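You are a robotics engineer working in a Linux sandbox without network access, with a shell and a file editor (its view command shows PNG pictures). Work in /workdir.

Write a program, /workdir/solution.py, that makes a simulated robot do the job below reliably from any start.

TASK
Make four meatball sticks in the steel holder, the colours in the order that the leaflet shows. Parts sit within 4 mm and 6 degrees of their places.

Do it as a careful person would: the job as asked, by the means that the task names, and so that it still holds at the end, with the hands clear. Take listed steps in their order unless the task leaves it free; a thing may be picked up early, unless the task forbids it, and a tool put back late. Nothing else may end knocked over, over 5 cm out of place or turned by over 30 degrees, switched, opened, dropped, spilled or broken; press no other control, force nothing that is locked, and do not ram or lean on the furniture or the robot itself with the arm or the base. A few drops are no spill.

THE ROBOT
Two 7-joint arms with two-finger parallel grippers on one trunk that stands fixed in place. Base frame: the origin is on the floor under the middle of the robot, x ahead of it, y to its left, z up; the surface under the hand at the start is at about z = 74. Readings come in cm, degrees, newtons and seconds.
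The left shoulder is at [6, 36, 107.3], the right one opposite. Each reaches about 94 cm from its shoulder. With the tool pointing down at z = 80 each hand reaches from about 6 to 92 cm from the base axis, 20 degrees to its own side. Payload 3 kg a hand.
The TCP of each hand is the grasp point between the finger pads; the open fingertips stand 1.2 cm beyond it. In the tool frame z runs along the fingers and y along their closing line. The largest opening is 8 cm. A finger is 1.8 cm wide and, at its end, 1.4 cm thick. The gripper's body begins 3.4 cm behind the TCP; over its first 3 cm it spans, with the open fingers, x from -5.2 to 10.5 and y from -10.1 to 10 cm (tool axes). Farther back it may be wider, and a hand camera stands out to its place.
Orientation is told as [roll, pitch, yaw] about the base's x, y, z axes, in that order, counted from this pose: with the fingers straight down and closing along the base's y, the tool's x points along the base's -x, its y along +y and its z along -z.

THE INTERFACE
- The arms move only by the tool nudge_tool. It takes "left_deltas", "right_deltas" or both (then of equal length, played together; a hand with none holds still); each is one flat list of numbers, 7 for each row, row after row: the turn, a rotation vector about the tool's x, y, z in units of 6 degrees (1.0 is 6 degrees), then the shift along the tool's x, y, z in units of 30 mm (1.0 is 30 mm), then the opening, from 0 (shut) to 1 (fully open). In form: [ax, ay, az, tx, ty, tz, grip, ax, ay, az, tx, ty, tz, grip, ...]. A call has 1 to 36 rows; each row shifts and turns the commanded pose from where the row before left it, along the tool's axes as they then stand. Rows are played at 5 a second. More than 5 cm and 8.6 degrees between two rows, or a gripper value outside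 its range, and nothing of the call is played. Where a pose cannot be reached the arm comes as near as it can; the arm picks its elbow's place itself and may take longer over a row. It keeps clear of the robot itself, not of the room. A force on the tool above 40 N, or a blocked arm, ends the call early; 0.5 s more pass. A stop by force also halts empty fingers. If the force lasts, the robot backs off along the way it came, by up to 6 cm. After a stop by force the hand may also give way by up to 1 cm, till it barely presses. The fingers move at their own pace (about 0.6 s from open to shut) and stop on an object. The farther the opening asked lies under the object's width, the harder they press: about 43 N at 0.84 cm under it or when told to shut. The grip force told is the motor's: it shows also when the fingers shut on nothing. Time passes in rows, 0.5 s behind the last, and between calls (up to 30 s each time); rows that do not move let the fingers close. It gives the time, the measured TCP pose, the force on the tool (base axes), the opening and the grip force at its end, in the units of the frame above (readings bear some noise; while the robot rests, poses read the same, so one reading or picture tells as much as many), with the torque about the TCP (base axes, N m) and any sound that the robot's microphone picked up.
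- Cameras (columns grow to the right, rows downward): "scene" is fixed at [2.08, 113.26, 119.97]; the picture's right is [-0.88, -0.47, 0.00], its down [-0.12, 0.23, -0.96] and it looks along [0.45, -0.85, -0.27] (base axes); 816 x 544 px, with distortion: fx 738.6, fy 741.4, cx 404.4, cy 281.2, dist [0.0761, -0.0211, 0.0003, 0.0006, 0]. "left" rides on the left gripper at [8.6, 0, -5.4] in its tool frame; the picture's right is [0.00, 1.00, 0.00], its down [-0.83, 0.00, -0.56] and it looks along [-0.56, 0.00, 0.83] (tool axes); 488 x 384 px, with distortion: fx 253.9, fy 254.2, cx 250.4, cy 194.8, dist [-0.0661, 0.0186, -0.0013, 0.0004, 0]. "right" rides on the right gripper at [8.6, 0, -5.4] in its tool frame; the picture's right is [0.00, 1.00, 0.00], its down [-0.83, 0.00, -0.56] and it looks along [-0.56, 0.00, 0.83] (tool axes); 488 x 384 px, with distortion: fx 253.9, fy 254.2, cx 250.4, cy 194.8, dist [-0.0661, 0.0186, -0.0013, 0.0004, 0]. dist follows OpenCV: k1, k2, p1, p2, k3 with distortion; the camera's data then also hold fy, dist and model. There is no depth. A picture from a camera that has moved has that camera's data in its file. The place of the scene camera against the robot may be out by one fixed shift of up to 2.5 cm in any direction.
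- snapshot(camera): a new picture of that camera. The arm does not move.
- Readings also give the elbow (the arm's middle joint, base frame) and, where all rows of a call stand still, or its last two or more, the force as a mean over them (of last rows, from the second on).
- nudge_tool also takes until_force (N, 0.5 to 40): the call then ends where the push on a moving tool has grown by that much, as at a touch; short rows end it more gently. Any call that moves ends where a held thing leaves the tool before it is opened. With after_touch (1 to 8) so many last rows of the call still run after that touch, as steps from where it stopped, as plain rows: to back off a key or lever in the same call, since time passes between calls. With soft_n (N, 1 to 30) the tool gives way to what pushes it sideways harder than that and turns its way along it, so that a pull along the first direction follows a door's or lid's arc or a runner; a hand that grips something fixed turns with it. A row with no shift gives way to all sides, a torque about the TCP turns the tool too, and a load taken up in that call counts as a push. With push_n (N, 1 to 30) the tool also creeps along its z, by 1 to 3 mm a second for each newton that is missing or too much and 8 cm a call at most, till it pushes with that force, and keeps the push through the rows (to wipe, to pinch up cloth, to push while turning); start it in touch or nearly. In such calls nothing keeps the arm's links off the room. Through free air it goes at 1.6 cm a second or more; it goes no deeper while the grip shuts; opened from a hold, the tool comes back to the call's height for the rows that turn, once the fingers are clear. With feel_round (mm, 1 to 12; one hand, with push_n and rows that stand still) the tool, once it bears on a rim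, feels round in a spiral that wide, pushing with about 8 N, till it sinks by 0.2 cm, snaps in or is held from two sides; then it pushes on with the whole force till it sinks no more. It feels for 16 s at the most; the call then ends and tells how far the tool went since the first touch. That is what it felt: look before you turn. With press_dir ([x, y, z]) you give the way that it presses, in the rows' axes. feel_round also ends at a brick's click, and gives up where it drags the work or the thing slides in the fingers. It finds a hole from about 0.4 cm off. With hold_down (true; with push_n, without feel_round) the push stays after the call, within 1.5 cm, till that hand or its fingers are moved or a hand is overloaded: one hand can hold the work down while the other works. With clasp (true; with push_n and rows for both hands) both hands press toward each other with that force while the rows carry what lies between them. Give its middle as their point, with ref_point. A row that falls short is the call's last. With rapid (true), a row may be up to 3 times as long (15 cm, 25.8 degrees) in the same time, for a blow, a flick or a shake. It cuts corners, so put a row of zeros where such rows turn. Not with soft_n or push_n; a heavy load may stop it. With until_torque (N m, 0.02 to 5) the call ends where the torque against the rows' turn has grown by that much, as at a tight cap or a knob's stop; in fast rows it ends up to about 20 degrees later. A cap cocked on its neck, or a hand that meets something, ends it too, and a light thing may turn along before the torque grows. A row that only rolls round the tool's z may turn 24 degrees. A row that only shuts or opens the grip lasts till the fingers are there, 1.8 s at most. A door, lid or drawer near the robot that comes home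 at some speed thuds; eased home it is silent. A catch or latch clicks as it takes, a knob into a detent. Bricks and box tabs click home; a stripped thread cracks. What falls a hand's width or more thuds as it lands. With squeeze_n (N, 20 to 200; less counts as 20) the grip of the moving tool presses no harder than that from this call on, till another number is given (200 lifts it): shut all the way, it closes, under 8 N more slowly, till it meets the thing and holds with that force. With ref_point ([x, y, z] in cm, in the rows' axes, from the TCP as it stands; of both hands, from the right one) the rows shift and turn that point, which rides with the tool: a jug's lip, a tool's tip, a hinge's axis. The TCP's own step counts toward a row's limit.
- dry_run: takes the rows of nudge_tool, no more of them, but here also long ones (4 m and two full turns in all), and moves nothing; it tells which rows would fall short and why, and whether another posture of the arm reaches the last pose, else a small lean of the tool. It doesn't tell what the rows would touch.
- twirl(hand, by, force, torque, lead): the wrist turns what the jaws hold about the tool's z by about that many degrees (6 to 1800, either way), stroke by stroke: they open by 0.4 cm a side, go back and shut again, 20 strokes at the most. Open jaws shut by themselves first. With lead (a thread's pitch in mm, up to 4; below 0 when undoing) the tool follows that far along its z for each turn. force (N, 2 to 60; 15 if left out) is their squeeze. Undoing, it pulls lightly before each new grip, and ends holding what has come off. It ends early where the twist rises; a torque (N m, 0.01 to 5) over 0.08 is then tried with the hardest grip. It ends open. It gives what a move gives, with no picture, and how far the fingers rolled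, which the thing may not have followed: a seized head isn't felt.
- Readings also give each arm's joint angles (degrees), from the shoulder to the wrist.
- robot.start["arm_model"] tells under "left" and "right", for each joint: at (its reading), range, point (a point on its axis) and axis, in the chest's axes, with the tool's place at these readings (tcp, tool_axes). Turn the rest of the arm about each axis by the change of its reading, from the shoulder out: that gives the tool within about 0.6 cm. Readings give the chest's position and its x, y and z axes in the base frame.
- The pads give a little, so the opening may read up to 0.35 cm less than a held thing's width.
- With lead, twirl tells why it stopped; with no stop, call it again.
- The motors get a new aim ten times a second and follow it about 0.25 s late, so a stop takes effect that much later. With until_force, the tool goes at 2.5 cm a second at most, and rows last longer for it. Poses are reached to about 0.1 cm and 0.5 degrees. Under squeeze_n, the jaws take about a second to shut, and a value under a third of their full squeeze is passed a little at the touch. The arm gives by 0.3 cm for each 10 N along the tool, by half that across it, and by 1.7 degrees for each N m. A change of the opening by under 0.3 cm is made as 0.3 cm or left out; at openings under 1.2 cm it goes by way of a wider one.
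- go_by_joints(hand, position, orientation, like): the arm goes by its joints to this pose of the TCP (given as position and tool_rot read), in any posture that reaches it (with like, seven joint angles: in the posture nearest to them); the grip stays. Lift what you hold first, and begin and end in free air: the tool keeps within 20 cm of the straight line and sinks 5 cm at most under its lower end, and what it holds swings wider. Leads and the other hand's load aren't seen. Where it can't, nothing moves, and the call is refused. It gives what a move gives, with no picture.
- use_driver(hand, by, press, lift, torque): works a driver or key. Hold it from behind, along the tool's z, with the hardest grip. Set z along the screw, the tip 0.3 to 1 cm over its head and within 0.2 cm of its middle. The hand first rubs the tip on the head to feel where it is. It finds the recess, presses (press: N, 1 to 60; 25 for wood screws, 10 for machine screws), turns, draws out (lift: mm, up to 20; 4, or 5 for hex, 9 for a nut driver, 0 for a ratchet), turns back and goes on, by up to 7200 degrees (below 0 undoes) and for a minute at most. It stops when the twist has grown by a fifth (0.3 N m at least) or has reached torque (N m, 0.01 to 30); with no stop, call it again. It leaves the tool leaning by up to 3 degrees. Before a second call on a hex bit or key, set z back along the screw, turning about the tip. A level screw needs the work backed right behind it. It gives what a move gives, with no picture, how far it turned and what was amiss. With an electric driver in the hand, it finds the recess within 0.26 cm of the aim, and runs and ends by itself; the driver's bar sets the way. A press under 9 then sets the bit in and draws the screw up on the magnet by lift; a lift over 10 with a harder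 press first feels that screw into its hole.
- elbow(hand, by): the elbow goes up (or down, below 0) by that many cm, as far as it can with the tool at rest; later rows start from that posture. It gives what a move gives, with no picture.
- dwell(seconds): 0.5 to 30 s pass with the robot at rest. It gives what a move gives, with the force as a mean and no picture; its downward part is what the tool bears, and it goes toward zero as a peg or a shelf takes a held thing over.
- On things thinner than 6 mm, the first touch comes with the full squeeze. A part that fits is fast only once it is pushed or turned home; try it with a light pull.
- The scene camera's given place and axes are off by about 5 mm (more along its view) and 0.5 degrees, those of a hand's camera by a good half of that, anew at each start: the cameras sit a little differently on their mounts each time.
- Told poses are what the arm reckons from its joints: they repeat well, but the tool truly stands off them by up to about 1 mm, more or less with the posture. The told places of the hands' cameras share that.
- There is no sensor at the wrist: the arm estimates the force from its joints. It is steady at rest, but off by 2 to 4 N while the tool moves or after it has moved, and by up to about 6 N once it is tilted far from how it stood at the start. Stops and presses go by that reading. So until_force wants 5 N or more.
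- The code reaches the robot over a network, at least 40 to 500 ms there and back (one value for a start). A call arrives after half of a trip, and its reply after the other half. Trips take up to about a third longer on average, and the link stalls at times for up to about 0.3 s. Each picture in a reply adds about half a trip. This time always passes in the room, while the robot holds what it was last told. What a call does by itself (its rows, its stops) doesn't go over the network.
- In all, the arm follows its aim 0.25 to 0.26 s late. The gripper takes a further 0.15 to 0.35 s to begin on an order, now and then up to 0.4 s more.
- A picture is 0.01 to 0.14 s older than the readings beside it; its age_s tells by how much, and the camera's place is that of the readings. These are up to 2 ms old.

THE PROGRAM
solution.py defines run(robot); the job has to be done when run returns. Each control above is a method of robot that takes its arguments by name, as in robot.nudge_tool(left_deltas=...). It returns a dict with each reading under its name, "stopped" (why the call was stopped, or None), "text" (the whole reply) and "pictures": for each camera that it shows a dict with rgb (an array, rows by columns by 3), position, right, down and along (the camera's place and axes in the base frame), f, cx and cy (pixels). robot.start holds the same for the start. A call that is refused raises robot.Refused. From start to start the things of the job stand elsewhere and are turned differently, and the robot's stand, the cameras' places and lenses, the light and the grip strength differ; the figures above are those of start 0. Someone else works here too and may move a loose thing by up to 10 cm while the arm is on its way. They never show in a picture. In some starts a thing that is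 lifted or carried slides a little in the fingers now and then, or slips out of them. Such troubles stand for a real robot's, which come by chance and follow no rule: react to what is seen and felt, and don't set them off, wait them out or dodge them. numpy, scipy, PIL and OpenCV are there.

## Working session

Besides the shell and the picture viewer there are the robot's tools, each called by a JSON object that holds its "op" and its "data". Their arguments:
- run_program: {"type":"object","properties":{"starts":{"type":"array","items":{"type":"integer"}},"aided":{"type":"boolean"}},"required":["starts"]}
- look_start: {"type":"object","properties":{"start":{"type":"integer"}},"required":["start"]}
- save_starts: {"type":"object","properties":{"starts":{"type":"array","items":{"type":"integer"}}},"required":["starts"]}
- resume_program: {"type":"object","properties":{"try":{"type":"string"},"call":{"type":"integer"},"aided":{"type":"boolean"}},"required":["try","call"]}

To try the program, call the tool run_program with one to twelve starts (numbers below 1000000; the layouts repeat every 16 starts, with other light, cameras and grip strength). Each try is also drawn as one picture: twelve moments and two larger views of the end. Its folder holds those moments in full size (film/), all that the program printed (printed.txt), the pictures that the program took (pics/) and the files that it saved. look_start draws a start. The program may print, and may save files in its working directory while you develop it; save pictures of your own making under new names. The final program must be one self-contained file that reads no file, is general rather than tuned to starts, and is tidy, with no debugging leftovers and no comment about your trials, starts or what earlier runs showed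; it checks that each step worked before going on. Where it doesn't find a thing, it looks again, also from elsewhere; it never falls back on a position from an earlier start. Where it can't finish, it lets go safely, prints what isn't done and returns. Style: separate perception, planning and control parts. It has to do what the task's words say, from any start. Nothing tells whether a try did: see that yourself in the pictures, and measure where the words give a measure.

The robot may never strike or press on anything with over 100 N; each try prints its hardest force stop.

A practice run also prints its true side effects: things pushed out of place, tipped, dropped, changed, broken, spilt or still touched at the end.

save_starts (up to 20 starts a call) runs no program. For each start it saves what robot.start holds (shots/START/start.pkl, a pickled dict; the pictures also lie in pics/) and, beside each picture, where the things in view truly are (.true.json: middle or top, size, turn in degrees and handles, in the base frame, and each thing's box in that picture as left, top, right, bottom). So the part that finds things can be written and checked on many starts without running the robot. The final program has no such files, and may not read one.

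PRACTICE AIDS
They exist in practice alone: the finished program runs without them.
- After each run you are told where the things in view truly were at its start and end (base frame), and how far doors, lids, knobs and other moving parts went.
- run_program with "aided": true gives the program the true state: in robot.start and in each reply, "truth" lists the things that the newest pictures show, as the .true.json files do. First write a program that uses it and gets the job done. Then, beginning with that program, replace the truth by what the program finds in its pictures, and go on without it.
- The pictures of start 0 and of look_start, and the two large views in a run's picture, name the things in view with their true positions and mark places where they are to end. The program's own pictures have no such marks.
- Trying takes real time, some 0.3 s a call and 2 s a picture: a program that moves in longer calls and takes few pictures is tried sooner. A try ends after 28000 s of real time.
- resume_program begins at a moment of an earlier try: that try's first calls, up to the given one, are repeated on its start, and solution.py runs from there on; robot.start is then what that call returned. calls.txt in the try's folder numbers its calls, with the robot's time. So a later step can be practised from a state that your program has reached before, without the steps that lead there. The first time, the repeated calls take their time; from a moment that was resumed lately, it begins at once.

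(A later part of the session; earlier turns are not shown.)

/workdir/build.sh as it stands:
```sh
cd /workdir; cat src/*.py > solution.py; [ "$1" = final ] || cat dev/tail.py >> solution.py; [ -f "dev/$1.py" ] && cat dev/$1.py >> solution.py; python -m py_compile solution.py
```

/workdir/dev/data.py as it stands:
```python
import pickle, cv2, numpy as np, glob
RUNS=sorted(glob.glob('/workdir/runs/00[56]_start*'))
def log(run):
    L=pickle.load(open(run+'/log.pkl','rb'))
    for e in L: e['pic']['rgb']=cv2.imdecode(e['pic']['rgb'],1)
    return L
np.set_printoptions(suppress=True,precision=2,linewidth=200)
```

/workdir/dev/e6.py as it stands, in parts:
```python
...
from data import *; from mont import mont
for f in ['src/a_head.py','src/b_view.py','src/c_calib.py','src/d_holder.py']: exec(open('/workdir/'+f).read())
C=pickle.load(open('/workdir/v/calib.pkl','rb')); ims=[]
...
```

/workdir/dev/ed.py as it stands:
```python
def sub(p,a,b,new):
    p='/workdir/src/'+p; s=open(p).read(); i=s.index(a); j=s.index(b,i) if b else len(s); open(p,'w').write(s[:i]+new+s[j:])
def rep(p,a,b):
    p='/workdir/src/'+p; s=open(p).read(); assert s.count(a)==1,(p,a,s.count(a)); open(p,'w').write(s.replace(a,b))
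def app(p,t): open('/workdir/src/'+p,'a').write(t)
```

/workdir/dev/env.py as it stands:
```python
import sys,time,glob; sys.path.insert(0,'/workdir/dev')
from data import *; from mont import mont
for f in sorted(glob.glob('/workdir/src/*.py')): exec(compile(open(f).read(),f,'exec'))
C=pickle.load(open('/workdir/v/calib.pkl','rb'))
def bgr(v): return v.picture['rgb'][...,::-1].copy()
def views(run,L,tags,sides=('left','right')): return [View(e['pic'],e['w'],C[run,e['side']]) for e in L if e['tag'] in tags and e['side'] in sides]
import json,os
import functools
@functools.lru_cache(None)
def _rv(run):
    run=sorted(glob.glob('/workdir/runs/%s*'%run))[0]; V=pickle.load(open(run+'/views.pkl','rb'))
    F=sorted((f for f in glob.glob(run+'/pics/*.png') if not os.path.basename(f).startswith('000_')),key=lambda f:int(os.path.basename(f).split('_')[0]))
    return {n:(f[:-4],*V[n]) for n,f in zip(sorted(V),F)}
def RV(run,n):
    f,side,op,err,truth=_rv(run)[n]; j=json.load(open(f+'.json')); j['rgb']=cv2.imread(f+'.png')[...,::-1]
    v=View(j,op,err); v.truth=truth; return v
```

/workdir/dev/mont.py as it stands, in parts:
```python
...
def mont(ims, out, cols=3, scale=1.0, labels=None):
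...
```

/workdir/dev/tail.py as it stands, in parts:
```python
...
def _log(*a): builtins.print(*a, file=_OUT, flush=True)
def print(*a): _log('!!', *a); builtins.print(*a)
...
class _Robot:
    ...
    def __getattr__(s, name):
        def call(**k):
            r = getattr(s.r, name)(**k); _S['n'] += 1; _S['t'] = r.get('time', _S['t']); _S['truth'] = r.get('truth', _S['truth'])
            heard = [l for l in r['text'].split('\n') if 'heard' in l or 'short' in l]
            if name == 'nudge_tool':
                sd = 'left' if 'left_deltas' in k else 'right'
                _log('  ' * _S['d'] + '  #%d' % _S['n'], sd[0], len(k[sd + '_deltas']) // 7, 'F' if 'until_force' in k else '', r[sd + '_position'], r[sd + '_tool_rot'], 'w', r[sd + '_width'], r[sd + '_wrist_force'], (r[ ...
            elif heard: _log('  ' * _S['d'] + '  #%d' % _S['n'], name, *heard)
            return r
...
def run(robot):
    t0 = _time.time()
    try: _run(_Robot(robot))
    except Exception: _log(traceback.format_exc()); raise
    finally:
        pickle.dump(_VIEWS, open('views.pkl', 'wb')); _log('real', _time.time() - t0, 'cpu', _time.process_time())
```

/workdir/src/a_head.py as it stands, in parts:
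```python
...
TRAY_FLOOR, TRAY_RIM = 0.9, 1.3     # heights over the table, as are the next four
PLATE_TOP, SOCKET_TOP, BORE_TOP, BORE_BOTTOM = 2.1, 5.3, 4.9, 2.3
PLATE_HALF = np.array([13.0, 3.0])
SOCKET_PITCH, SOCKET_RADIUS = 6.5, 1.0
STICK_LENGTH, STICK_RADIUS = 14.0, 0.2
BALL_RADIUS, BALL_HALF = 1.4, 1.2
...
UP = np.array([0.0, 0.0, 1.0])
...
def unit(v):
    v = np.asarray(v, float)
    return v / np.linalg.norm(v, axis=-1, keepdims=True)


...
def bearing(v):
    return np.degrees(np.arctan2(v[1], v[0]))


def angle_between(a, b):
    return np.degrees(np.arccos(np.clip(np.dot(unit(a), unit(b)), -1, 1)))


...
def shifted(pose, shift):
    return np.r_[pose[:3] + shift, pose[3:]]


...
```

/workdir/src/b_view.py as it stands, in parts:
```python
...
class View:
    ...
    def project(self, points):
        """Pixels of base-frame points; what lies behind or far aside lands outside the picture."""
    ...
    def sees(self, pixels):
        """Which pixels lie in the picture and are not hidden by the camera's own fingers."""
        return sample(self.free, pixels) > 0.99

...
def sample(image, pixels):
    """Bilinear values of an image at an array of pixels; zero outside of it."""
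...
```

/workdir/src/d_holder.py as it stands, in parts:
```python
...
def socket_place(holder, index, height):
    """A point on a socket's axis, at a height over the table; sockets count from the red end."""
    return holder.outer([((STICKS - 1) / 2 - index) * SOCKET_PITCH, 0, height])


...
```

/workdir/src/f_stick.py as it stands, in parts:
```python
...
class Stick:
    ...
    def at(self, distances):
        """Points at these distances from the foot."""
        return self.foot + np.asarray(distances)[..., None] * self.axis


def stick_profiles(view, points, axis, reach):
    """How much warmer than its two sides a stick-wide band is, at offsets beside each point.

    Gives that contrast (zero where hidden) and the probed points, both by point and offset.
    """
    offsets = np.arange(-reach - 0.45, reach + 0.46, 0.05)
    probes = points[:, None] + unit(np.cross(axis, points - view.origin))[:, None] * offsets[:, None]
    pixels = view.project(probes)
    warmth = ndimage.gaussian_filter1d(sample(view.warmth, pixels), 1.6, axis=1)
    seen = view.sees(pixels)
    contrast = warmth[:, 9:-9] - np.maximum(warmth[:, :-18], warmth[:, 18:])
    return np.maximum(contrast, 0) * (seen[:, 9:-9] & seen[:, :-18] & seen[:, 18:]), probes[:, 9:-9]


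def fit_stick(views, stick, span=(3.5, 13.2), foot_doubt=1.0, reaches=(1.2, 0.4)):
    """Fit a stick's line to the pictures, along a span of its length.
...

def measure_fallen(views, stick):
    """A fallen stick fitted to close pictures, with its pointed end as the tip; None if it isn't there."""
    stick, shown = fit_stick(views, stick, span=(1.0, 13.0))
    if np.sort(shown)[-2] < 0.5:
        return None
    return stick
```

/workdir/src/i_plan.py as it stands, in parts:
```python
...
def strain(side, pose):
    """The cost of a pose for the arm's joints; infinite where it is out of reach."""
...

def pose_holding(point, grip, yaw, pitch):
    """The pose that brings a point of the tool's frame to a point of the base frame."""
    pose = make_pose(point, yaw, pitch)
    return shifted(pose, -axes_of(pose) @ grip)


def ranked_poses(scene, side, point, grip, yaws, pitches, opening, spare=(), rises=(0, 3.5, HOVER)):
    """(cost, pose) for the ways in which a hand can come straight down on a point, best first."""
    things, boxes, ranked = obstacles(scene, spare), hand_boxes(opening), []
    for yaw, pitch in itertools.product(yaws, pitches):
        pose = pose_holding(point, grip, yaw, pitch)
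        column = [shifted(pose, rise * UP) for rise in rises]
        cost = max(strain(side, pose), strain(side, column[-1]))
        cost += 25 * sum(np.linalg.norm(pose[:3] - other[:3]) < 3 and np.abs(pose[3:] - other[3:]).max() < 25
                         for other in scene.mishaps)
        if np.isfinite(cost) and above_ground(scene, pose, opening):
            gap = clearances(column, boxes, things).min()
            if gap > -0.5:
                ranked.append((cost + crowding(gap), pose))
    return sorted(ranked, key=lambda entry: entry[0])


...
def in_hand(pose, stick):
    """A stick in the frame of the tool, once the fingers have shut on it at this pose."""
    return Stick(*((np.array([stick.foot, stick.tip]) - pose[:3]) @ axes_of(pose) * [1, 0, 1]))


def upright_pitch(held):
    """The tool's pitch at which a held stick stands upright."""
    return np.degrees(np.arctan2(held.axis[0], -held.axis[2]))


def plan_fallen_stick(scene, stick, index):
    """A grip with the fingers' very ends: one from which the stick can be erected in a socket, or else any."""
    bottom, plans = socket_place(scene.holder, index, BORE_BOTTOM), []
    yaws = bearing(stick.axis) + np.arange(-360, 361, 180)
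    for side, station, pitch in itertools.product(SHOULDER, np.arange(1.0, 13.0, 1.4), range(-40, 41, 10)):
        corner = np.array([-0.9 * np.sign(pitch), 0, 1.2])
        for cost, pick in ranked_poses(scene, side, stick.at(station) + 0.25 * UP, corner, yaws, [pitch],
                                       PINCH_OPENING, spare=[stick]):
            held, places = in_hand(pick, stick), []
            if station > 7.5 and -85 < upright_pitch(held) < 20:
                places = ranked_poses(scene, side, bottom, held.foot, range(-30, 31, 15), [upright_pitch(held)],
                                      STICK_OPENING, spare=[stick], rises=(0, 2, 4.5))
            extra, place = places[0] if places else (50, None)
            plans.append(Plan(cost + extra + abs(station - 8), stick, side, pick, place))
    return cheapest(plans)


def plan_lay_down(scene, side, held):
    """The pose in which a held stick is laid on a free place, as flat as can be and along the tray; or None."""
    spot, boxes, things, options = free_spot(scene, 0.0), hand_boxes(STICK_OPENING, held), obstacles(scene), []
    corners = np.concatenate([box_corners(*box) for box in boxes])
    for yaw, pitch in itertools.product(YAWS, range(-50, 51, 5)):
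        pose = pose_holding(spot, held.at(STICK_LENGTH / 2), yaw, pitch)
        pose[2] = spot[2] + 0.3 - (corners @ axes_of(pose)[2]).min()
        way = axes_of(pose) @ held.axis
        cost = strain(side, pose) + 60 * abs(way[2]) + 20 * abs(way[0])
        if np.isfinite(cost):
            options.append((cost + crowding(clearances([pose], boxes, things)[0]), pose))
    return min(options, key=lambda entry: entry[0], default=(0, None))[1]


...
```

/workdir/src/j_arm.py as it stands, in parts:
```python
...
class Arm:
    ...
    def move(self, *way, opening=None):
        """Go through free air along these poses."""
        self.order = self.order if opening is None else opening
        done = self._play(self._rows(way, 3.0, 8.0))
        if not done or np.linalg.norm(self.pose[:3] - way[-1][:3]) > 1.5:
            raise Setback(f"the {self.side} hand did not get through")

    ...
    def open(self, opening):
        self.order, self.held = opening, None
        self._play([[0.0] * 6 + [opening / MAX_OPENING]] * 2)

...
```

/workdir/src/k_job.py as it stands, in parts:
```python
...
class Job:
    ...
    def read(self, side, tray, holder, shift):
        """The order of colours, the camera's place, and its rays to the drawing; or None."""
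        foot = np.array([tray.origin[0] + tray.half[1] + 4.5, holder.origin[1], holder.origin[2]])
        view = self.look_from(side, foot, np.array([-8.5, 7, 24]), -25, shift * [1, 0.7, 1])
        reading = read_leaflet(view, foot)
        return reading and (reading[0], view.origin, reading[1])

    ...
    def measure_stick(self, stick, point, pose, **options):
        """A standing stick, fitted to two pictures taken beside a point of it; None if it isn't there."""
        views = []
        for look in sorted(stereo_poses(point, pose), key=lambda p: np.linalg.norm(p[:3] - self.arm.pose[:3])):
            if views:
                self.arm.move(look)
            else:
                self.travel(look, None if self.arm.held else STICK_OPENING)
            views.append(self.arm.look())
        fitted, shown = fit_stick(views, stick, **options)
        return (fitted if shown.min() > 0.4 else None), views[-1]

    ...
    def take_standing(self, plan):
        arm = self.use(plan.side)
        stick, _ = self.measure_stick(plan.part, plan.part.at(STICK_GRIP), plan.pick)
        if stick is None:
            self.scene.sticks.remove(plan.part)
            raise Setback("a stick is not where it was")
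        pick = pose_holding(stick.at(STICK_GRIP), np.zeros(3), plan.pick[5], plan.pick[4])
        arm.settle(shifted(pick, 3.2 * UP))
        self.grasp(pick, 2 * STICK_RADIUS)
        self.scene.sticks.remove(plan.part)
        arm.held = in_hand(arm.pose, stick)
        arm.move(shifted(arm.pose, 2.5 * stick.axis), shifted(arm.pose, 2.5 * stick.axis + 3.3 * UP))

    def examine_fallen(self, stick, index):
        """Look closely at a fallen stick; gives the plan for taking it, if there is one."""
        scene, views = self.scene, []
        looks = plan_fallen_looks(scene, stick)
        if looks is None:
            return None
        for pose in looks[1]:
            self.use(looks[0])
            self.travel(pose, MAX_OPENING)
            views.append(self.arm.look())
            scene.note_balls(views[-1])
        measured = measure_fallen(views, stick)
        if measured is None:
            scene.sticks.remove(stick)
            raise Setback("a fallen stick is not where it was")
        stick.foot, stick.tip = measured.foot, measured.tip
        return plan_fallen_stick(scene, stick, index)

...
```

```bash
cd /workdir; sed -n '/DROP/,$p' runs/010_start7/out.txt | grep -v '^ *#.* [lr] [0-9]*  \[' | cut -c1-250 | grep -v "look V.*\[\]$" | head -120
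```

```text
DROP 0.5307874964074905
!! forced drop
  > check_seat (0) t=72
    > measure_stick  t=72
    = measure_stick  -> (None, V67)
    > measure_stick  t=75
        look V72 [59.15  7.58 95.25] [('prawn', [54.5, 8.8, 76.1], 0)]
    = measure_stick  -> (S[51.    8.59 76.29]>[62.75  5.45 83.21], V72)
> seat_stick (1) t=78
  = plan_stick  -> Plan(3 S[71.78 -2.   74.9 ]>[72.22 -1.44 88.88] left pick [72.18 -1.5  87.38  0.    0.    0.  ] place [0. 0.])
  > take_standing (Plan(3 S[71.78 -2.   74.9 ]>[72.22 -1.44 88.88] left pick [72.18 -1.5  87.38  0.    0.    0.  ] place [0. 0.])) t=78
    > measure_stick  t=78
        look V75 [72.13  1.65 92.4 ] [('stick', [71.5, 5.9, 75.3], 89), ('stick', [72.0, -1.7, 81.9], 3)]
        look V77 [72.12 -4.7  92.3 ] [('stick', [72.0, -1.7, 81.9], 3), ('stick', [71.4, -7.7, 81.9], 3)]
    = measure_stick  -> (S[71.75 -1.98 74.9 ]>[72.27 -1.42 88.88], V77)
    > grasp ([72.21 -1.48 87.38  0.    0.    0.  ], 0.40) t=84
        #79 l 8 F [72.27, -1.46, 87.27] [0.2, 0.0, 0.2] w 2.64 [0.1, -0.3, 1.1] 
DROP 0.7272396517080041
!! forced drop
  > check_seat (1) t=95
    > measure_stick  t=95
    = measure_stick  -> (None, V90)
    > measure_stick  t=98
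    = measure_stick  -> (None, V95)
!! a stick does not stand in its socket
> let_go () t=102
> seat_stick (1) t=102
  > search (<function Job.seat_stick.<locals>.<lambda> at 0x7f0826bab740>) t=102
    = standing_sticks  -> ()
    = fallen_sticks  -> (S[64.56  6.82 75.  ]>[78.41  4.8  75.36], S[64.12 -2.97 74.96]>[78.04 -4.43 75.3 ], S[64.27 -2.98 74.96]>[78.18 -4.45 75.31], S[77.85 -4.41 75.3 ]>[63.93 -2.95 74.95], S[77.24 -4.34 75.29]>[63.32 -2.89 74.94], S[77.12 -4.33 7
  > examine_fallen (S[64.56  6.82 75.  ]>[78.41  4.8  75.36], 1) t=118
    = plan_fallen_looks  -> (left, ([ 70.62   9.76  89.15   0.   -10.     0.  ], [ 69.46   1.85  89.15   0.   -10.     0.  ]))
      look V116 [70.68  9.77 89.08] [('stick', [71.5, 5.8, 75.3], 89), ('fish', [68.9, 9.1, 76.1], 0)]
      look V119 [69.49  1.73 89.1 ] [('stick', [71.5, 5.8, 75.3], 89)]
    = measure_fallen ((V116, V119), S[64.56  6.82 75.  ]>[78.41  4.8  75.36]) -> S[64.57  6.84 74.97]>[78.42  4.85 75.27]
    = plan_fallen_stick  -> Plan(37 S[64.57  6.84 74.97]>[78.42  4.85 75.27] left pick [74.58  5.4  76.79  0.   10.   -8.2 ] place [-78.77   0.  ])
  = examine_fallen  -> Plan(37 S[64.57  6.84 74.97]>[78.42  4.85 75.27] left pick [74.58  5.4  76.79  0.   10.   -8.2 ] place [-78.77   0.  ])
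  > take_fallen (Plan(37 S[64.57  6.84 74.97]>[78.42  4.85 75.27] left pick [74.58  5.4  76.79  0.   10.   -8.2 ] place [-78.77   0.  ])) t=123
    > grasp ([74.58  5.4  75.79  0.   10.   -8.2 ], 0.40) t=128
        #123 l 9 F [74.53, 5.36, 76.26] [0.0, 10.0, -8.0] w 2.0 [2.5, -2.1, 1.9] stopped in row 9 (left hand): the force on the tool changed by as much as was asked; the commanded pose now li
  > insert_stick (1, 0.00) t=134
      look V128 [59.68 -1.82 90.27] [('stick', [60.6, -1.8, 87.2], 0)]
    = held_stick (V128, S[ 9.7  -0.    3.01]>[-4.03 -0.    0.28]) -> S[ 9.7  -0.    3.01]>[-4.03  0.    0.28]
      #132 l 16 F [59.67, -1.69, 86.41] [-0.3, -78.6, 0.2] w 0.28 [-3.1, -0.8, 3.3] stopped in row 16 (left hand): the force on the tool changed by as much as was asked; the commanded pose now l
  > check_seat (1) t=149
    > measure_stick  t=149
        look V137 [60.67  1.52 95.27] [('stick', [60.6, -1.7, 83.3], 1)]
        look V139 [60.72 -4.91 95.23] [('stick', [60.6, -1.7, 83.3], 1)]
    = measure_stick  -> (S[60.9  -1.69 76.29]>[60.46 -1.58 90.28], V139)
> seat_stick (2) t=153
  = plan_stick  -> Plan(4 S[71.58 -8.01 74.9 ]>[71.19 -7.4  88.88] right pick [71.23 -7.46 87.38  0.    0.    0.  ] place [0. 0.])
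  > take_standing (Plan(4 S[71.58 -8.01 74.9 ]>[71.19 -7.4  88.88] right pick [71.23 -7.46 87.38  0.    0.    0.  ] place [0. 0.])) t=153
    > measure_stick  t=158
        look V144 [ 71.34 -10.72  92.28] [('stick', [71.4, -7.7, 81.9], 3), ('stick', [71.4, -14.3, 81.9], 3)]
        look V146 [71.31 -4.23 92.37] [('stick', [70.8, -3.6, 75.3], 89), ('stick', [71.4, -7.7, 81.9], 3)]
    = measure_stick  -> (S[71.8  -7.92 74.9 ]>[71.17 -7.33 88.88], V146)
    > grasp ([71.24 -7.39 87.38  0.    0.    0.  ], 0.40) t=167
        #148 r 8 F [71.27, -7.41, 87.36] [-0.1, -0.1, -0.2] w 2.62 [0.0, -1.1, 1.6] 
DROP 0.4506852721593131
!! forced drop
  > check_seat (2) t=178
    > measure_stick  t=178
        look V157 [60.82 -4.85 95.39] [('stick', [60.6, -1.7, 83.3], 1), ('stick', [61.2, -5.4, 76.5], 90)]
    = measure_stick  -> (None, V159)
    > measure_stick  t=181
        look V164 [59.15 -5.24 95.43] [('stick', [60.6, -1.7, 83.3], 1), ('stick', [61.2, -5.4, 76.5], 90)]
    = measure_stick  -> (None, V164)
!! a stick does not stand in its socket
> let_go () t=184
> seat_stick (2) t=184
  > search (<function Job.seat_stick.<locals>.<lambda> at 0x7f0826b77f60>) t=184
      look V170 [ 63.88 -26.98 103.14] [('prawn', [61.3, -27.9, 76.1], 0)]
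      look V179 [61.77 -6.94 98.97] [('stick', [61.2, -5.4, 76.5], 90)]
      look V182 [61.69  2.21 99.07] [('stick', [60.6, -1.7, 83.3], 1)]
    = standing_sticks  -> (S[ 71.54 -13.85  74.9 ]>[ 70.94 -14.41  88.88], S[60.77 -1.68 74.9 ]>[60.45 -1.56 88.9 ])
    = fallen_sticks  -> (S[54.41 -3.89 76.49]>[68.09 -6.87 76.55], S[54.58 -3.93 76.5 ]>[68.26 -6.91 76.55], S[54.54 -3.92 76.5 ]>[68.22 -6.9  76.55], S[54.47 -3.91 76.49]>[68.15 -6.88 76.55], S[54.41 -3.9  76.49]>[68.09 -6.87 76.55], S[54.48 -3.91 7
  > examine_fallen (S[54.41 -3.89 76.49]>[68.09 -6.87 76.55], 2) t=203
    = plan_fallen_looks  -> (left, ([ 62.96  -1.97  90.52   0.     0.   -30.  ], [ 61.26  -9.79  90.52   0.     0.   -30.  ]))
      look V187 [62.84 -2.09 90.45] [('stick', [60.6, -1.7, 83.3], 1), ('stick', [61.2, -5.4, 76.5], 90)]
      look V190 [61.26 -9.78 90.5 ] [('stick', [61.2, -5.4, 76.5], 90)]
    = measure_fallen ((V187, V190), S[54.41 -3.89 76.49]>[68.09 -6.87 76.55]) -> S[54.38 -4.04 76.33]>[68.06 -6.98 76.3 ]
    = plan_fallen_stick  -> Plan(25 S[54.38 -4.04 76.33]>[68.06 -6.98 76.3 ] right pick [ 64.27  -6.17  77.89   0.    10.   -12.14] place [-80.1   0. ])
  = examine_fallen  -> Plan(25 S[54.38 -4.04 76.33]>[68.06 -6.98 76.3 ] right pick [ 64.27  -6.17  77.89   0.    10.   -12.14] place [-80.1   0. ])
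  > take_fallen (Plan(25 S[54.38 -4.04 76.33]>[68.06 -6.98 76.3 ] right pick [ 64.27  -6.17  77.89   0.    10.   -12.14] place [-80.1   0. ])) t=216
    > grasp ([ 64.27  -6.17  76.89   0.    10.   -12.14], 0.40) t=228
        #196 r 9 F [64.23, -6.17, 77.53] [-0.2, 10.1, -11.9] w 1.98 [-0.6, -0.1, 1.8] stopped in row 9 (right hand): the force on the tool changed by as much as was asked; the commanded pose now l
  > insert_stick (2, 0.00) t=233
      look V201 [59.6  -8.12 90.36] [('stick', [60.6, -8.1, 87.3], 179)]
    = held_stick (V201, S[9.71 0.   2.95]>[-4.09 -0.    0.54]) -> S[9.71 0.   2.95]>[-4.09  0.    0.54]
      #205 r 16 F [59.5, -8.21, 86.33] [-1.1, -79.7, 1.3] w 0.28 [0.1, 0.4, 1.8] stopped in row 16 (right hand): the force on the tool changed by as much as was asked; the commanded pose now 
  > check_seat (2) t=248
    > measure_stick  t=248
        look V210 [ 60.75 -11.23  95.34] [('stick', [60.5, -8.3, 83.3], 177)]
        look V212 [60.8  -4.9  95.32] [('stick', [60.7, -1.7, 83.3], 0), ('stick', [60.5, -8.3, 83.3], 177)]
    = measure_stick  -> (S[60.8  -8.09 76.31]>[60.15 -8.37 90.29], V212)
> seat_stick (3) t=252
  = plan_stick  -> Plan(0 S[ 71.55 -13.87  74.9 ]>[ 70.96 -14.4   88.88] right pick [ 71.02 -14.34  87.38   0.     0.     0.  ] place [0. 0.])
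  > take_standing (Plan(0 S[ 71.55 -13.87  74.9 ]>[ 70.96 -14.4   88.88] right pick [ 71.02 -14.34  87.38   0.     0.     0.  ] place [0. 0.])) t=252
    > measure_stick  t=252
        look V215 [ 71.07 -11.11  92.26] [('stick', [71.4, -14.3, 81.9], 3)]
        look V217 [ 71.04 -17.61  92.44] [('stick', [71.4, -14.3, 81.9], 3), ('fish', [74.2, -20.5, 76.1], 0)]
    = measure_stick  -> (S[ 71.71 -13.92  74.91]>[ 71.09 -14.5   88.88], V217)
    > grasp ([ 71.16 -14.44  87.38   0.     0.     0.  ], 0.40) t=258
        #219 r 8 F [71.07, -14.53, 87.4] [-0.1, -0.1, -0.2] w 2.58 [-0.6, 0.3, 0.6] 
DROP 0.7885007535028848
!! forced drop
  > check_seat (3) t=269
    > measure_stick  t=269
        look V228 [ 60.77 -17.76  95.3 ] [('stick', [61.1, -17.1, 76.5], 90)]
        look V230 [ 60.72 -11.38  95.42] [('stick', [60.4, -8.3, 83.3], 177)]
    = measure_stick  -> (None, V230)
    > measure_stick  t=272
        look V233 [ 59.24 -11.87  95.3 ] [('stick', [60.4, -8.3, 83.3], 177)]
        look V235 [ 62.38 -17.38  95.35] [('stick', [61.1, -17.1, 76.5], 90)]
    = measure_stick  -> (None, V235)
!! a stick does not stand in its socket
> let_go () t=275
> seat_stick (3) t=275
  > search (<function Job.seat_stick.<locals>.<lambda> at 0x7f0826ab7f60>) t=275
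      look V241 [ 58.9  -31.98  99.05] [('black', [55.1, -32.8, 76.1], 0), ('prawn', [61.3, -27.9, 76.1], 0)]
```

```bash
cd /workdir; grep -h "= measure_fallen" runs/010_start*/out.txt | cut -c1-200; python - <<'E'
exec(open('/workdir/dev/env.py').read())
mont([bgr(RV('010_start3',92)),bgr(RV('010_start3',95))]+[bgr(RV('010_start7',n)) for n in (116,119,187,190)],'v/a.png',3,1.0)
E
```

```text
    = measure_fallen ((V92, V95), S[79.29 17.72 75.37]>[65.64 14.65 74.98]) -> S[79.26 17.85 75.31]>[65.61 14.77 74.95]
    = measure_fallen ((V116, V119), S[64.56  6.82 75.  ]>[78.41  4.8  75.36]) -> S[64.57  6.84 74.97]>[78.42  4.85 75.27]
    = measure_fallen ((V187, V190), S[54.41 -3.89 76.49]>[68.09 -6.87 76.55]) -> S[54.38 -4.04 76.33]>[68.06 -6.98 76.3 ]
    = measure_fallen ((V256, V259), S[ 54.32 -16.38  76.41]>[ 68.25 -17.85  76.5 ]) -> S[ 54.33 -16.32  76.54]>[ 68.25 -17.82  76.52]
```

View /workdir/v/a.png

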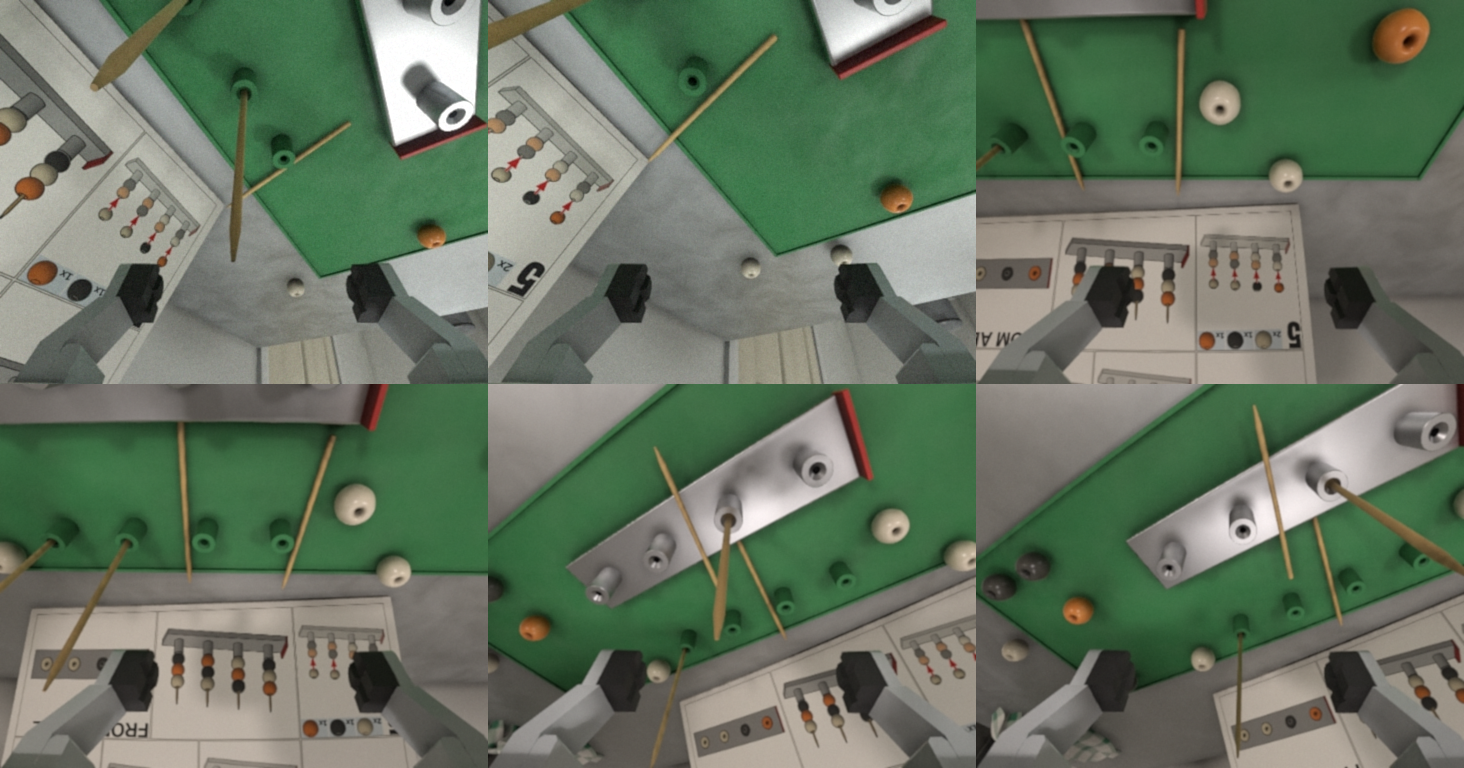

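```bash
cd /workdir; cat > dev/g5.py <<'E'
exec(open('/workdir/dev/env.py').read())
import re
def cases(pat):
    for run in sorted(glob.glob('runs/'+pat)):
        for m in re.finditer(r'measure_fallen \(\(V(\d+), V(\d+)\), S\[(.*?)\]>\[(.*?)\]',open(run+'/out.txt').read()):
            V=[RV(os.path.basename(run),int(m[k])) for k in (1,2)]
            yield run,V,Stick(*(np.array(m[k].split(),float) for k in (3,4)))
def widths(view, stick, stations):
    offsets=np.arange(-0.6,0.61,0.04)
    pts=stick.at(stations)
    probes=pts[:,None]+unit(np.cross(stick.axis,pts-view.origin))[:,None]*offsets[:,None]
    rgb=sample(view.rgb,view.project(probes))
    return rgb
if __name__=='__main__':
  ims=[]
  for run,V,s in cases('010*'):
    s,sh=fit_stick(V,s,span=(1,13))
    for v in V:
        r=widths(v,s,np.arange(-1.5,15.5,0.04)); ims.append(np.clip(r.transpose(1,0,2)[...,::-1]*1.3,0,255).astype(np.uint8))
  mont(ims,'v/a.png',1,3.0)
E
python dev/g5.py
```

```text
(no output)
```

View /workdir/v/a.png

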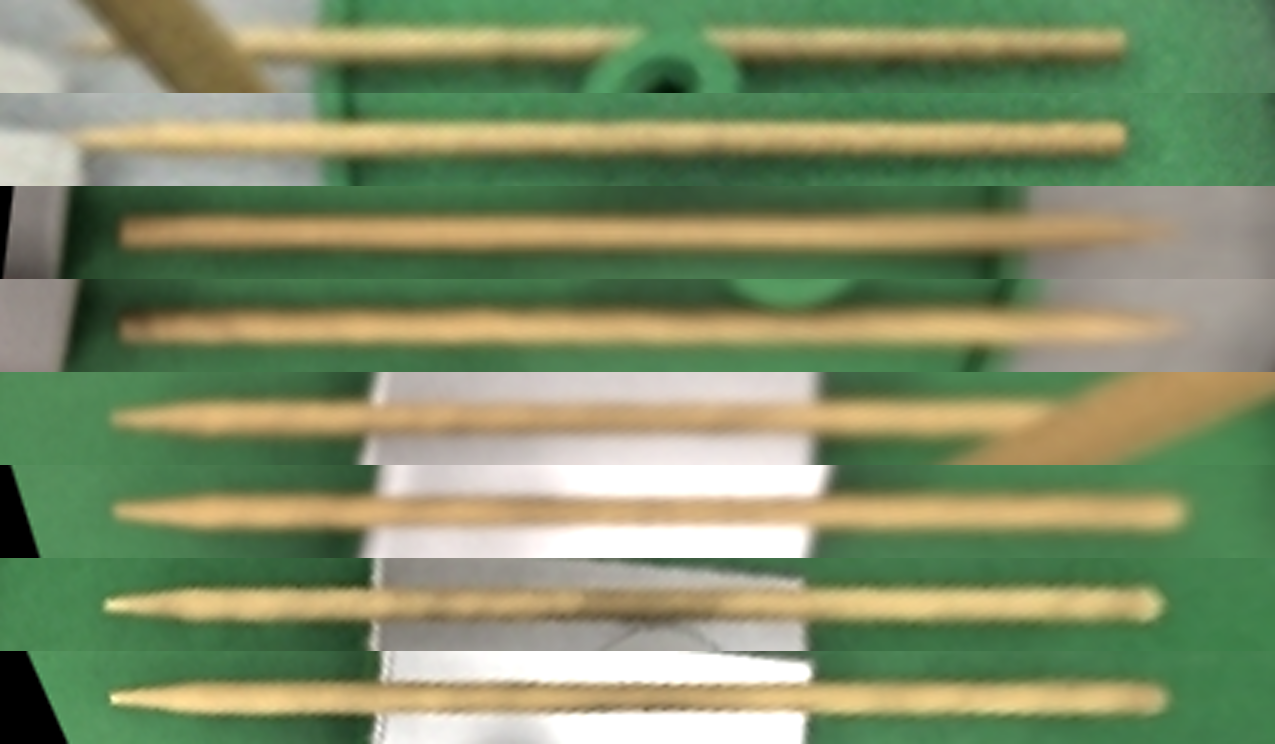

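```bash
cd /workdir; python - <<'E'
exec(open('/workdir/dev/ed.py').read())
sub('f_stick.py','def measure_fallen',None,'''def measure_fallen(views, stick):
    """A fallen stick fitted to close pictures, or None; and whether it is sure which end is the point.

    The amount of bamboo across the line is compared, either way round, with a stick that tapers.
    """
    stick, shown = fit_stick(views, stick, span=(1.0, 13.0))
    if shown.min() < 0.5:
        return None, False
    stations, starts = np.arange(-2.0, STICK_LENGTH + 2.0, 0.05), np.arange(-1.5, 1.5, 0.05)
    along = stations - starts[:, None]
    along = np.array([along, STICK_LENGTH - along])
    shapes = np.clip(0.35 + 0.65 * (STICK_LENGTH - along) / POINT_LENGTH, 0, 1) * (along > 0) * (along < STICK_LENGTH)
    shapes = np.minimum(ndimage.gaussian_filter1d(shapes, 1.5), 0.85)
    misfit = np.zeros(shapes.shape[:2])
    for view in views:
        pixels = view.project(probes_beside(view, stick.at(stations), stick.axis, np.linspace(-0.5, 0.5, 21)))
        yellow = sample(view.rgb[..., 0] - view.rgb[..., 2], pixels)
        sides = np.array([yellow[:, :3].mean(1), yellow[:, -3:].mean(1)])
        amount = yellow[:, 3:-3].mean(1) - sides.mean(0)
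        full = np.median(amount)
        usable = view.sees(pixels).all(1) & (sides.max(0) - np.median(sides) < 0.7 * full)
        misfit += 0.05 * (np.clip(amount / full, 0, 0.85) - shapes) ** 2 @ usable
    way, start = np.unravel_index(misfit.argmin(), misfit.shape)
    ends = stick.at(starts[start] + np.array([0, STICK_LENGTH]))
    return Stick(*ends[::-1] if way else ends), misfit[1 - way].min() - misfit.min()
''')
rep('f_stick.py','''def stick_profiles(''','''def probes_beside(view, points, axis, offsets):
    """For points on a line, the points at these offsets to its sides as a camera sees it."""
    return points[:, None] + unit(np.cross(axis, points - view.origin))[:, None] * offsets[:, None]


def stick_profiles(''')
rep('f_stick.py','''    offsets = np.arange(-reach - 0.45, reach + 0.46, 0.05)
    probes = points[:, None] + unit(np.cross(axis, points - view.origin))[:, None] * offsets[:, None]
''','''    probes = probes_beside(view, points, axis, np.arange(-reach - 0.45, reach + 0.46, 0.05))
''')
rep('a_head.py','STICK_LENGTH, STICK_RADIUS = 14.0, 0.2','STICK_LENGTH, STICK_RADIUS, POINT_LENGTH = 14.0, 0.2, 1.2')
rep('a_head.py','= 2.1, 5.3, 4.9, 2.3','= 2.2, 5.3, 4.9, 2.3')
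E
cat > dev/g6.py <<'E'
exec(open('/workdir/dev/g5.py').read().split("if __name__")[0])
for run,V,s in cases(sys.argv[1]):
    r,m=measure_fallen(V,s)
    if r is None: print(run,'none'); continue
    T=[t for v in V for t in v.truth if 'stick' in t['name']]; t=min(T,key=lambda t:np.linalg.norm(t['centre']-r.at(7)))
    print(run,r.at(7)-t['centre'],round(bearing(r.axis)),round(angle_between(r.axis,UP),1),t['yaw'],t['tilt'],round(m,3),[round(measure_fallen([v],r)[1],3) for v in V])
E
python dev/g6.py '010*'
```

```text
runs/010_start3 [ 0.02  0.02 -0.16] 13 88.5 -81.0 88 0.103 [np.float64(0.034), np.float64(0.077)]
runs/010_start7 [ 0.14  0.02 -0.17] -8 88.8 -102.0 89 0.139 [np.float64(0.089), np.float64(0.047)]
runs/010_start7 [ 0.17 -0.14 -0.19] -12 90.1 -102.0 90 0.08 [np.float64(0.024), np.float64(0.031)]
runs/010_start7 [0.28 0.02 0.03] -6 90.1 -96.0 90 0.004 [np.float64(0.012), np.float64(0.006)]
```

```bash
cd /workdir; cat > dev/g7.py <<'E'
exec(open('/workdir/dev/g5.py').read().split("if __name__")[0])
ims=[]
for run,V,s in cases(sys.argv[1]):
    s,sh=fit_stick(V,s,span=(1,13)); st=np.arange(-2,16,.05); im=np.full((200,len(st)*2,3),255,np.uint8)
    for v,c in zip(V,((255,0,0),(0,0,255))):
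        pixels = v.project(probes_beside(v, s.at(st), s.axis, np.linspace(-0.5, 0.5, 21)))
        y = sample(v.rgb[..., 0] - v.rgb[..., 2], pixels)
        sides = np.array([y[:, :3].mean(1), y[:, -3:].mean(1)])
        a = y[:, 3:-3].mean(1) - sides.mean(0); a/=np.median(a)
        cv2.polylines(im,[np.c_[np.arange(len(st))*2,170-100*a].astype(np.int32)],False,c)
    im[170]=im[70]=128; ims.append(im)
mont(ims,'v/a.png',2)
E
python dev/g7.py '010*'
```

```text
(no output)
```

View /workdir/v/a.png

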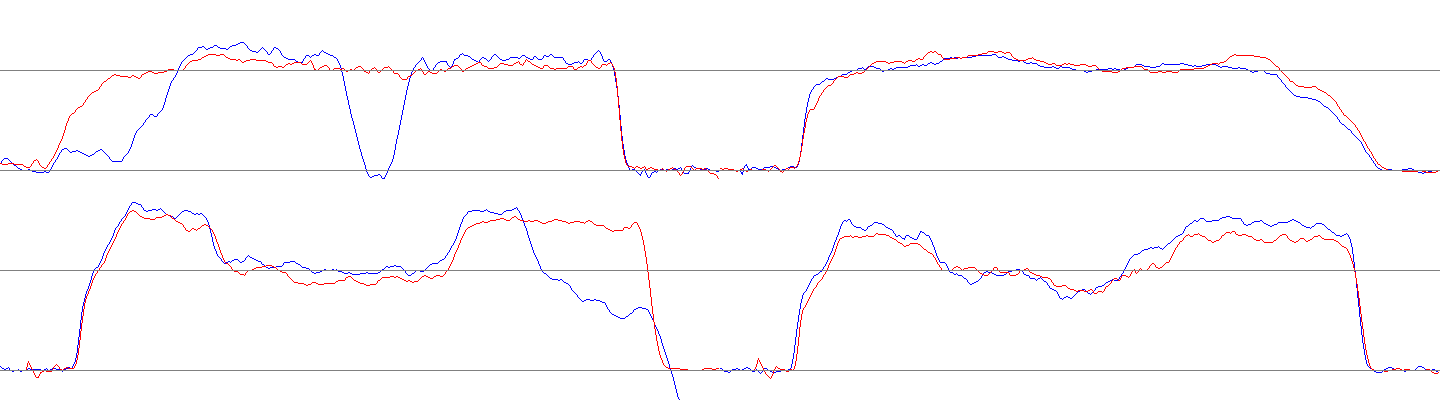

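```bash
cd /workdir; python - <<'E'
exec(open('/workdir/dev/ed.py').read())
sub('f_stick.py','def measure_fallen',None,'''def end_shape(view, stick):
    """How ill a stick's tip end fits a square end and a point, and how far out each would put it."""
    stations, window = np.arange(-3.4, 2.0, 0.05), np.arange(-2.0, 0.6, 0.05)
    probes = probes_beside(view, stick.at(STICK_LENGTH + stations), stick.axis, np.linspace(-0.5, 0.5, 21))
    yellow = sample(view.rgb[..., 0] - view.rgb[..., 2], view.project(probes))
    amount = yellow[:, 3:-3].mean(1) - (yellow[:, :3].mean(1) + yellow[:, -3:].mean(1)) / 2
    shapes = np.array([np.ones(len(window)), np.minimum(0.4 - 0.6 * window / POINT_LENGTH, 1)]) * (window < 0)
    pieces = np.lib.stride_tricks.sliding_window_view(amount + 1e-6, len(window))
    likeness = unit(ndimage.gaussian_filter1d(shapes, 1.5)) @ unit(pieces).T
    return 1.002 - likeness.max(1), stations[likeness.argmax(1)] - window[0]


def measure_fallen(views, stick):
    """A fallen stick fitted to close pictures, or None; and whether it is sure which end is the point."""
    stick, shown = fit_stick(views, stick, span=(1.0, 13.0))
    if shown.min() < 0.5:
        return None, False
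    ways = [stick, Stick(stick.tip, stick.foot)]
    misfit, beyond = np.moveaxis([[end_shape(view, way) for view in views] for way in ways], 2, 0)
    pointed = np.log(misfit[..., 0] / misfit[..., 1]).sum(1)
    end, *best = np.unravel_index(misfit.argmin(), misfit.shape)
    ends = ways[end].at(beyond[(end, *best)] + np.array([0, STICK_LENGTH]))
    return Stick(*ends if pointed.argmax() == end else ends[::-1]), np.ptp(pointed)
''')
E
python dev/g6.py '010*'
```

```text
runs/010_start3 [ 0.02  0.02 -0.16] 13 88.5 -81.0 88 6.574 [np.float64(1.406), np.float64(3.676)]
runs/010_start7 [-0.01  0.04 -0.18] -8 88.8 -102.0 89 2.722 [np.float64(2.196), np.float64(0.545)]
runs/010_start7 [-0.03 -0.1  -0.19] 168 89.9 -102.0 90 5.643 [np.float64(2.634), np.float64(2.987)]
runs/010_start7 [0.14 0.03 0.03] 174 89.9 -96.0 90 5.81 [np.float64(2.996), np.float64(2.835)]
```

```bash
cd /workdir; ls runs/009_start0 runs/009_start0/film | head -40; python - <<'E'
exec(open('/workdir/dev/ed.py').read())
p='k_job.py'
rep('f_stick.py','''    if shown.min() < 0.5:
        return None, False''','''    if shown.min() < 0.5 or not stick.fallen:
        return None, False''')
rep('f_stick.py','ends[::-1]), np.ptp(pointed)','ends[::-1]), np.ptp(pointed) > 2.0')
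rep(p,'''        return (fitted if shown.min() > 0.4 else None), views[-1]''','''        there = shown.min() > 0.4 and np.linalg.norm([fitted.foot - stick.foot, fitted.tip - stick.tip]) < 2.2
        return (fitted if there else None), views[-1]''')
rep(p,'''        self.scene.sticks.remove(plan.part)
        arm.held = in_hand(arm.pose, stick)
        arm.move(shifted(arm.pose, 2.5 * stick.axis), shifted(arm.pose, 2.5 * stick.axis + 3.3 * UP))
''','''        arm.held = in_hand(arm.pose, stick)
        arm.move(shifted(arm.pose, 2.5 * stick.axis), shifted(arm.pose, 2.5 * stick.axis + 3.3 * UP))
        self.scene.sticks.remove(plan.part)
''')
rep(p,'''        measured = measure_fallen(views, stick)
''','''        measured, point_known = measure_fallen(views, stick)
''')
rep(p,'return plan_fallen_stick(scene, stick, index)','return plan_fallen_stick(scene, stick, index if point_known else None)')
p='i_plan.py'
rep(p,'''    """A grip with the fingers' very ends: one from which the stick can be erected in a socket, or else any."""
    bottom, plans = socket_place(scene.holder, index, BORE_BOTTOM), []
    yaws = bearing(stick.axis) + np.arange(-360, 361, 180)
''','''    """A grip with the fingers' very ends: one from which the stick can be erected in a socket, or else any."""
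    yaws, plans = bearing(stick.axis) + np.arange(-360, 361, 180), []
''')
rep(p,'''            if station > 7.5 and -85 < upright_pitch(held) < 20:
''','''            if index is not None and station > 7.5 and -85 < upright_pitch(held) < 20:
                bottom = socket_place(scene.holder, index, BORE_BOTTOM)
''')
rep(p,'''        cost += 25 * sum(np.linalg.norm(pose[:3] - other[:3]) < 3 and np.abs(pose[3:] - other[3:]).max() < 25
                         for other in scene.mishaps)
''','''        cost += wariness(scene, pose)
''')
rep(p,'''def pose_holding(''','''def wariness(scene, pose):
    """The cost of a pose like those from which something failed."""
    return 25 * sum(np.linalg.norm(pose[:3] - other[:3]) < 4 and np.abs(pose[3:] - other[3:]).max() < 25
                    for other in scene.mishaps)


def pose_holding(''')
rep(p,'cost = strain(side, pose) + 60 * abs(way[2])','cost = strain(side, pose) + wariness(scene, pose) + 60 * abs(way[2])')
E
python - <<'E'
p='/workdir/dev/tail.py'; s=open(p).read()
s=s.replace("""            elif heard:""","""            elif name == 'dry_run' and 'fall short' in r['text']: _log('  ' * _S['d'] + '  #%d DRY' % _S['n'], r['text'][:600].replace('\\n', ' | '))
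            elif heard:""")
s=s.replace("""        pickle.dump(_VIEWS""","""        _log('FINAL', [(t['name'].split()[1], t['centre'], t['tilt']) for t in _S['truth'] or []])
        pickle.dump(_VIEWS""")
open(p,'w').write(s)
E
sh build.sh drop
```

```text
runs/009_start0:
calls.txt
film
film.png
out.txt
pics
printed.txt
solution.py
views.pkl

runs/009_start0/film:
00_0s.png
01_28s.png
02_50s.png
03_83s.png
04_105s.png
05_134s.png
06_167s.png
07_209s.png
08_263s.png
09_345s.png
10_427s.png
11_518s.png
```

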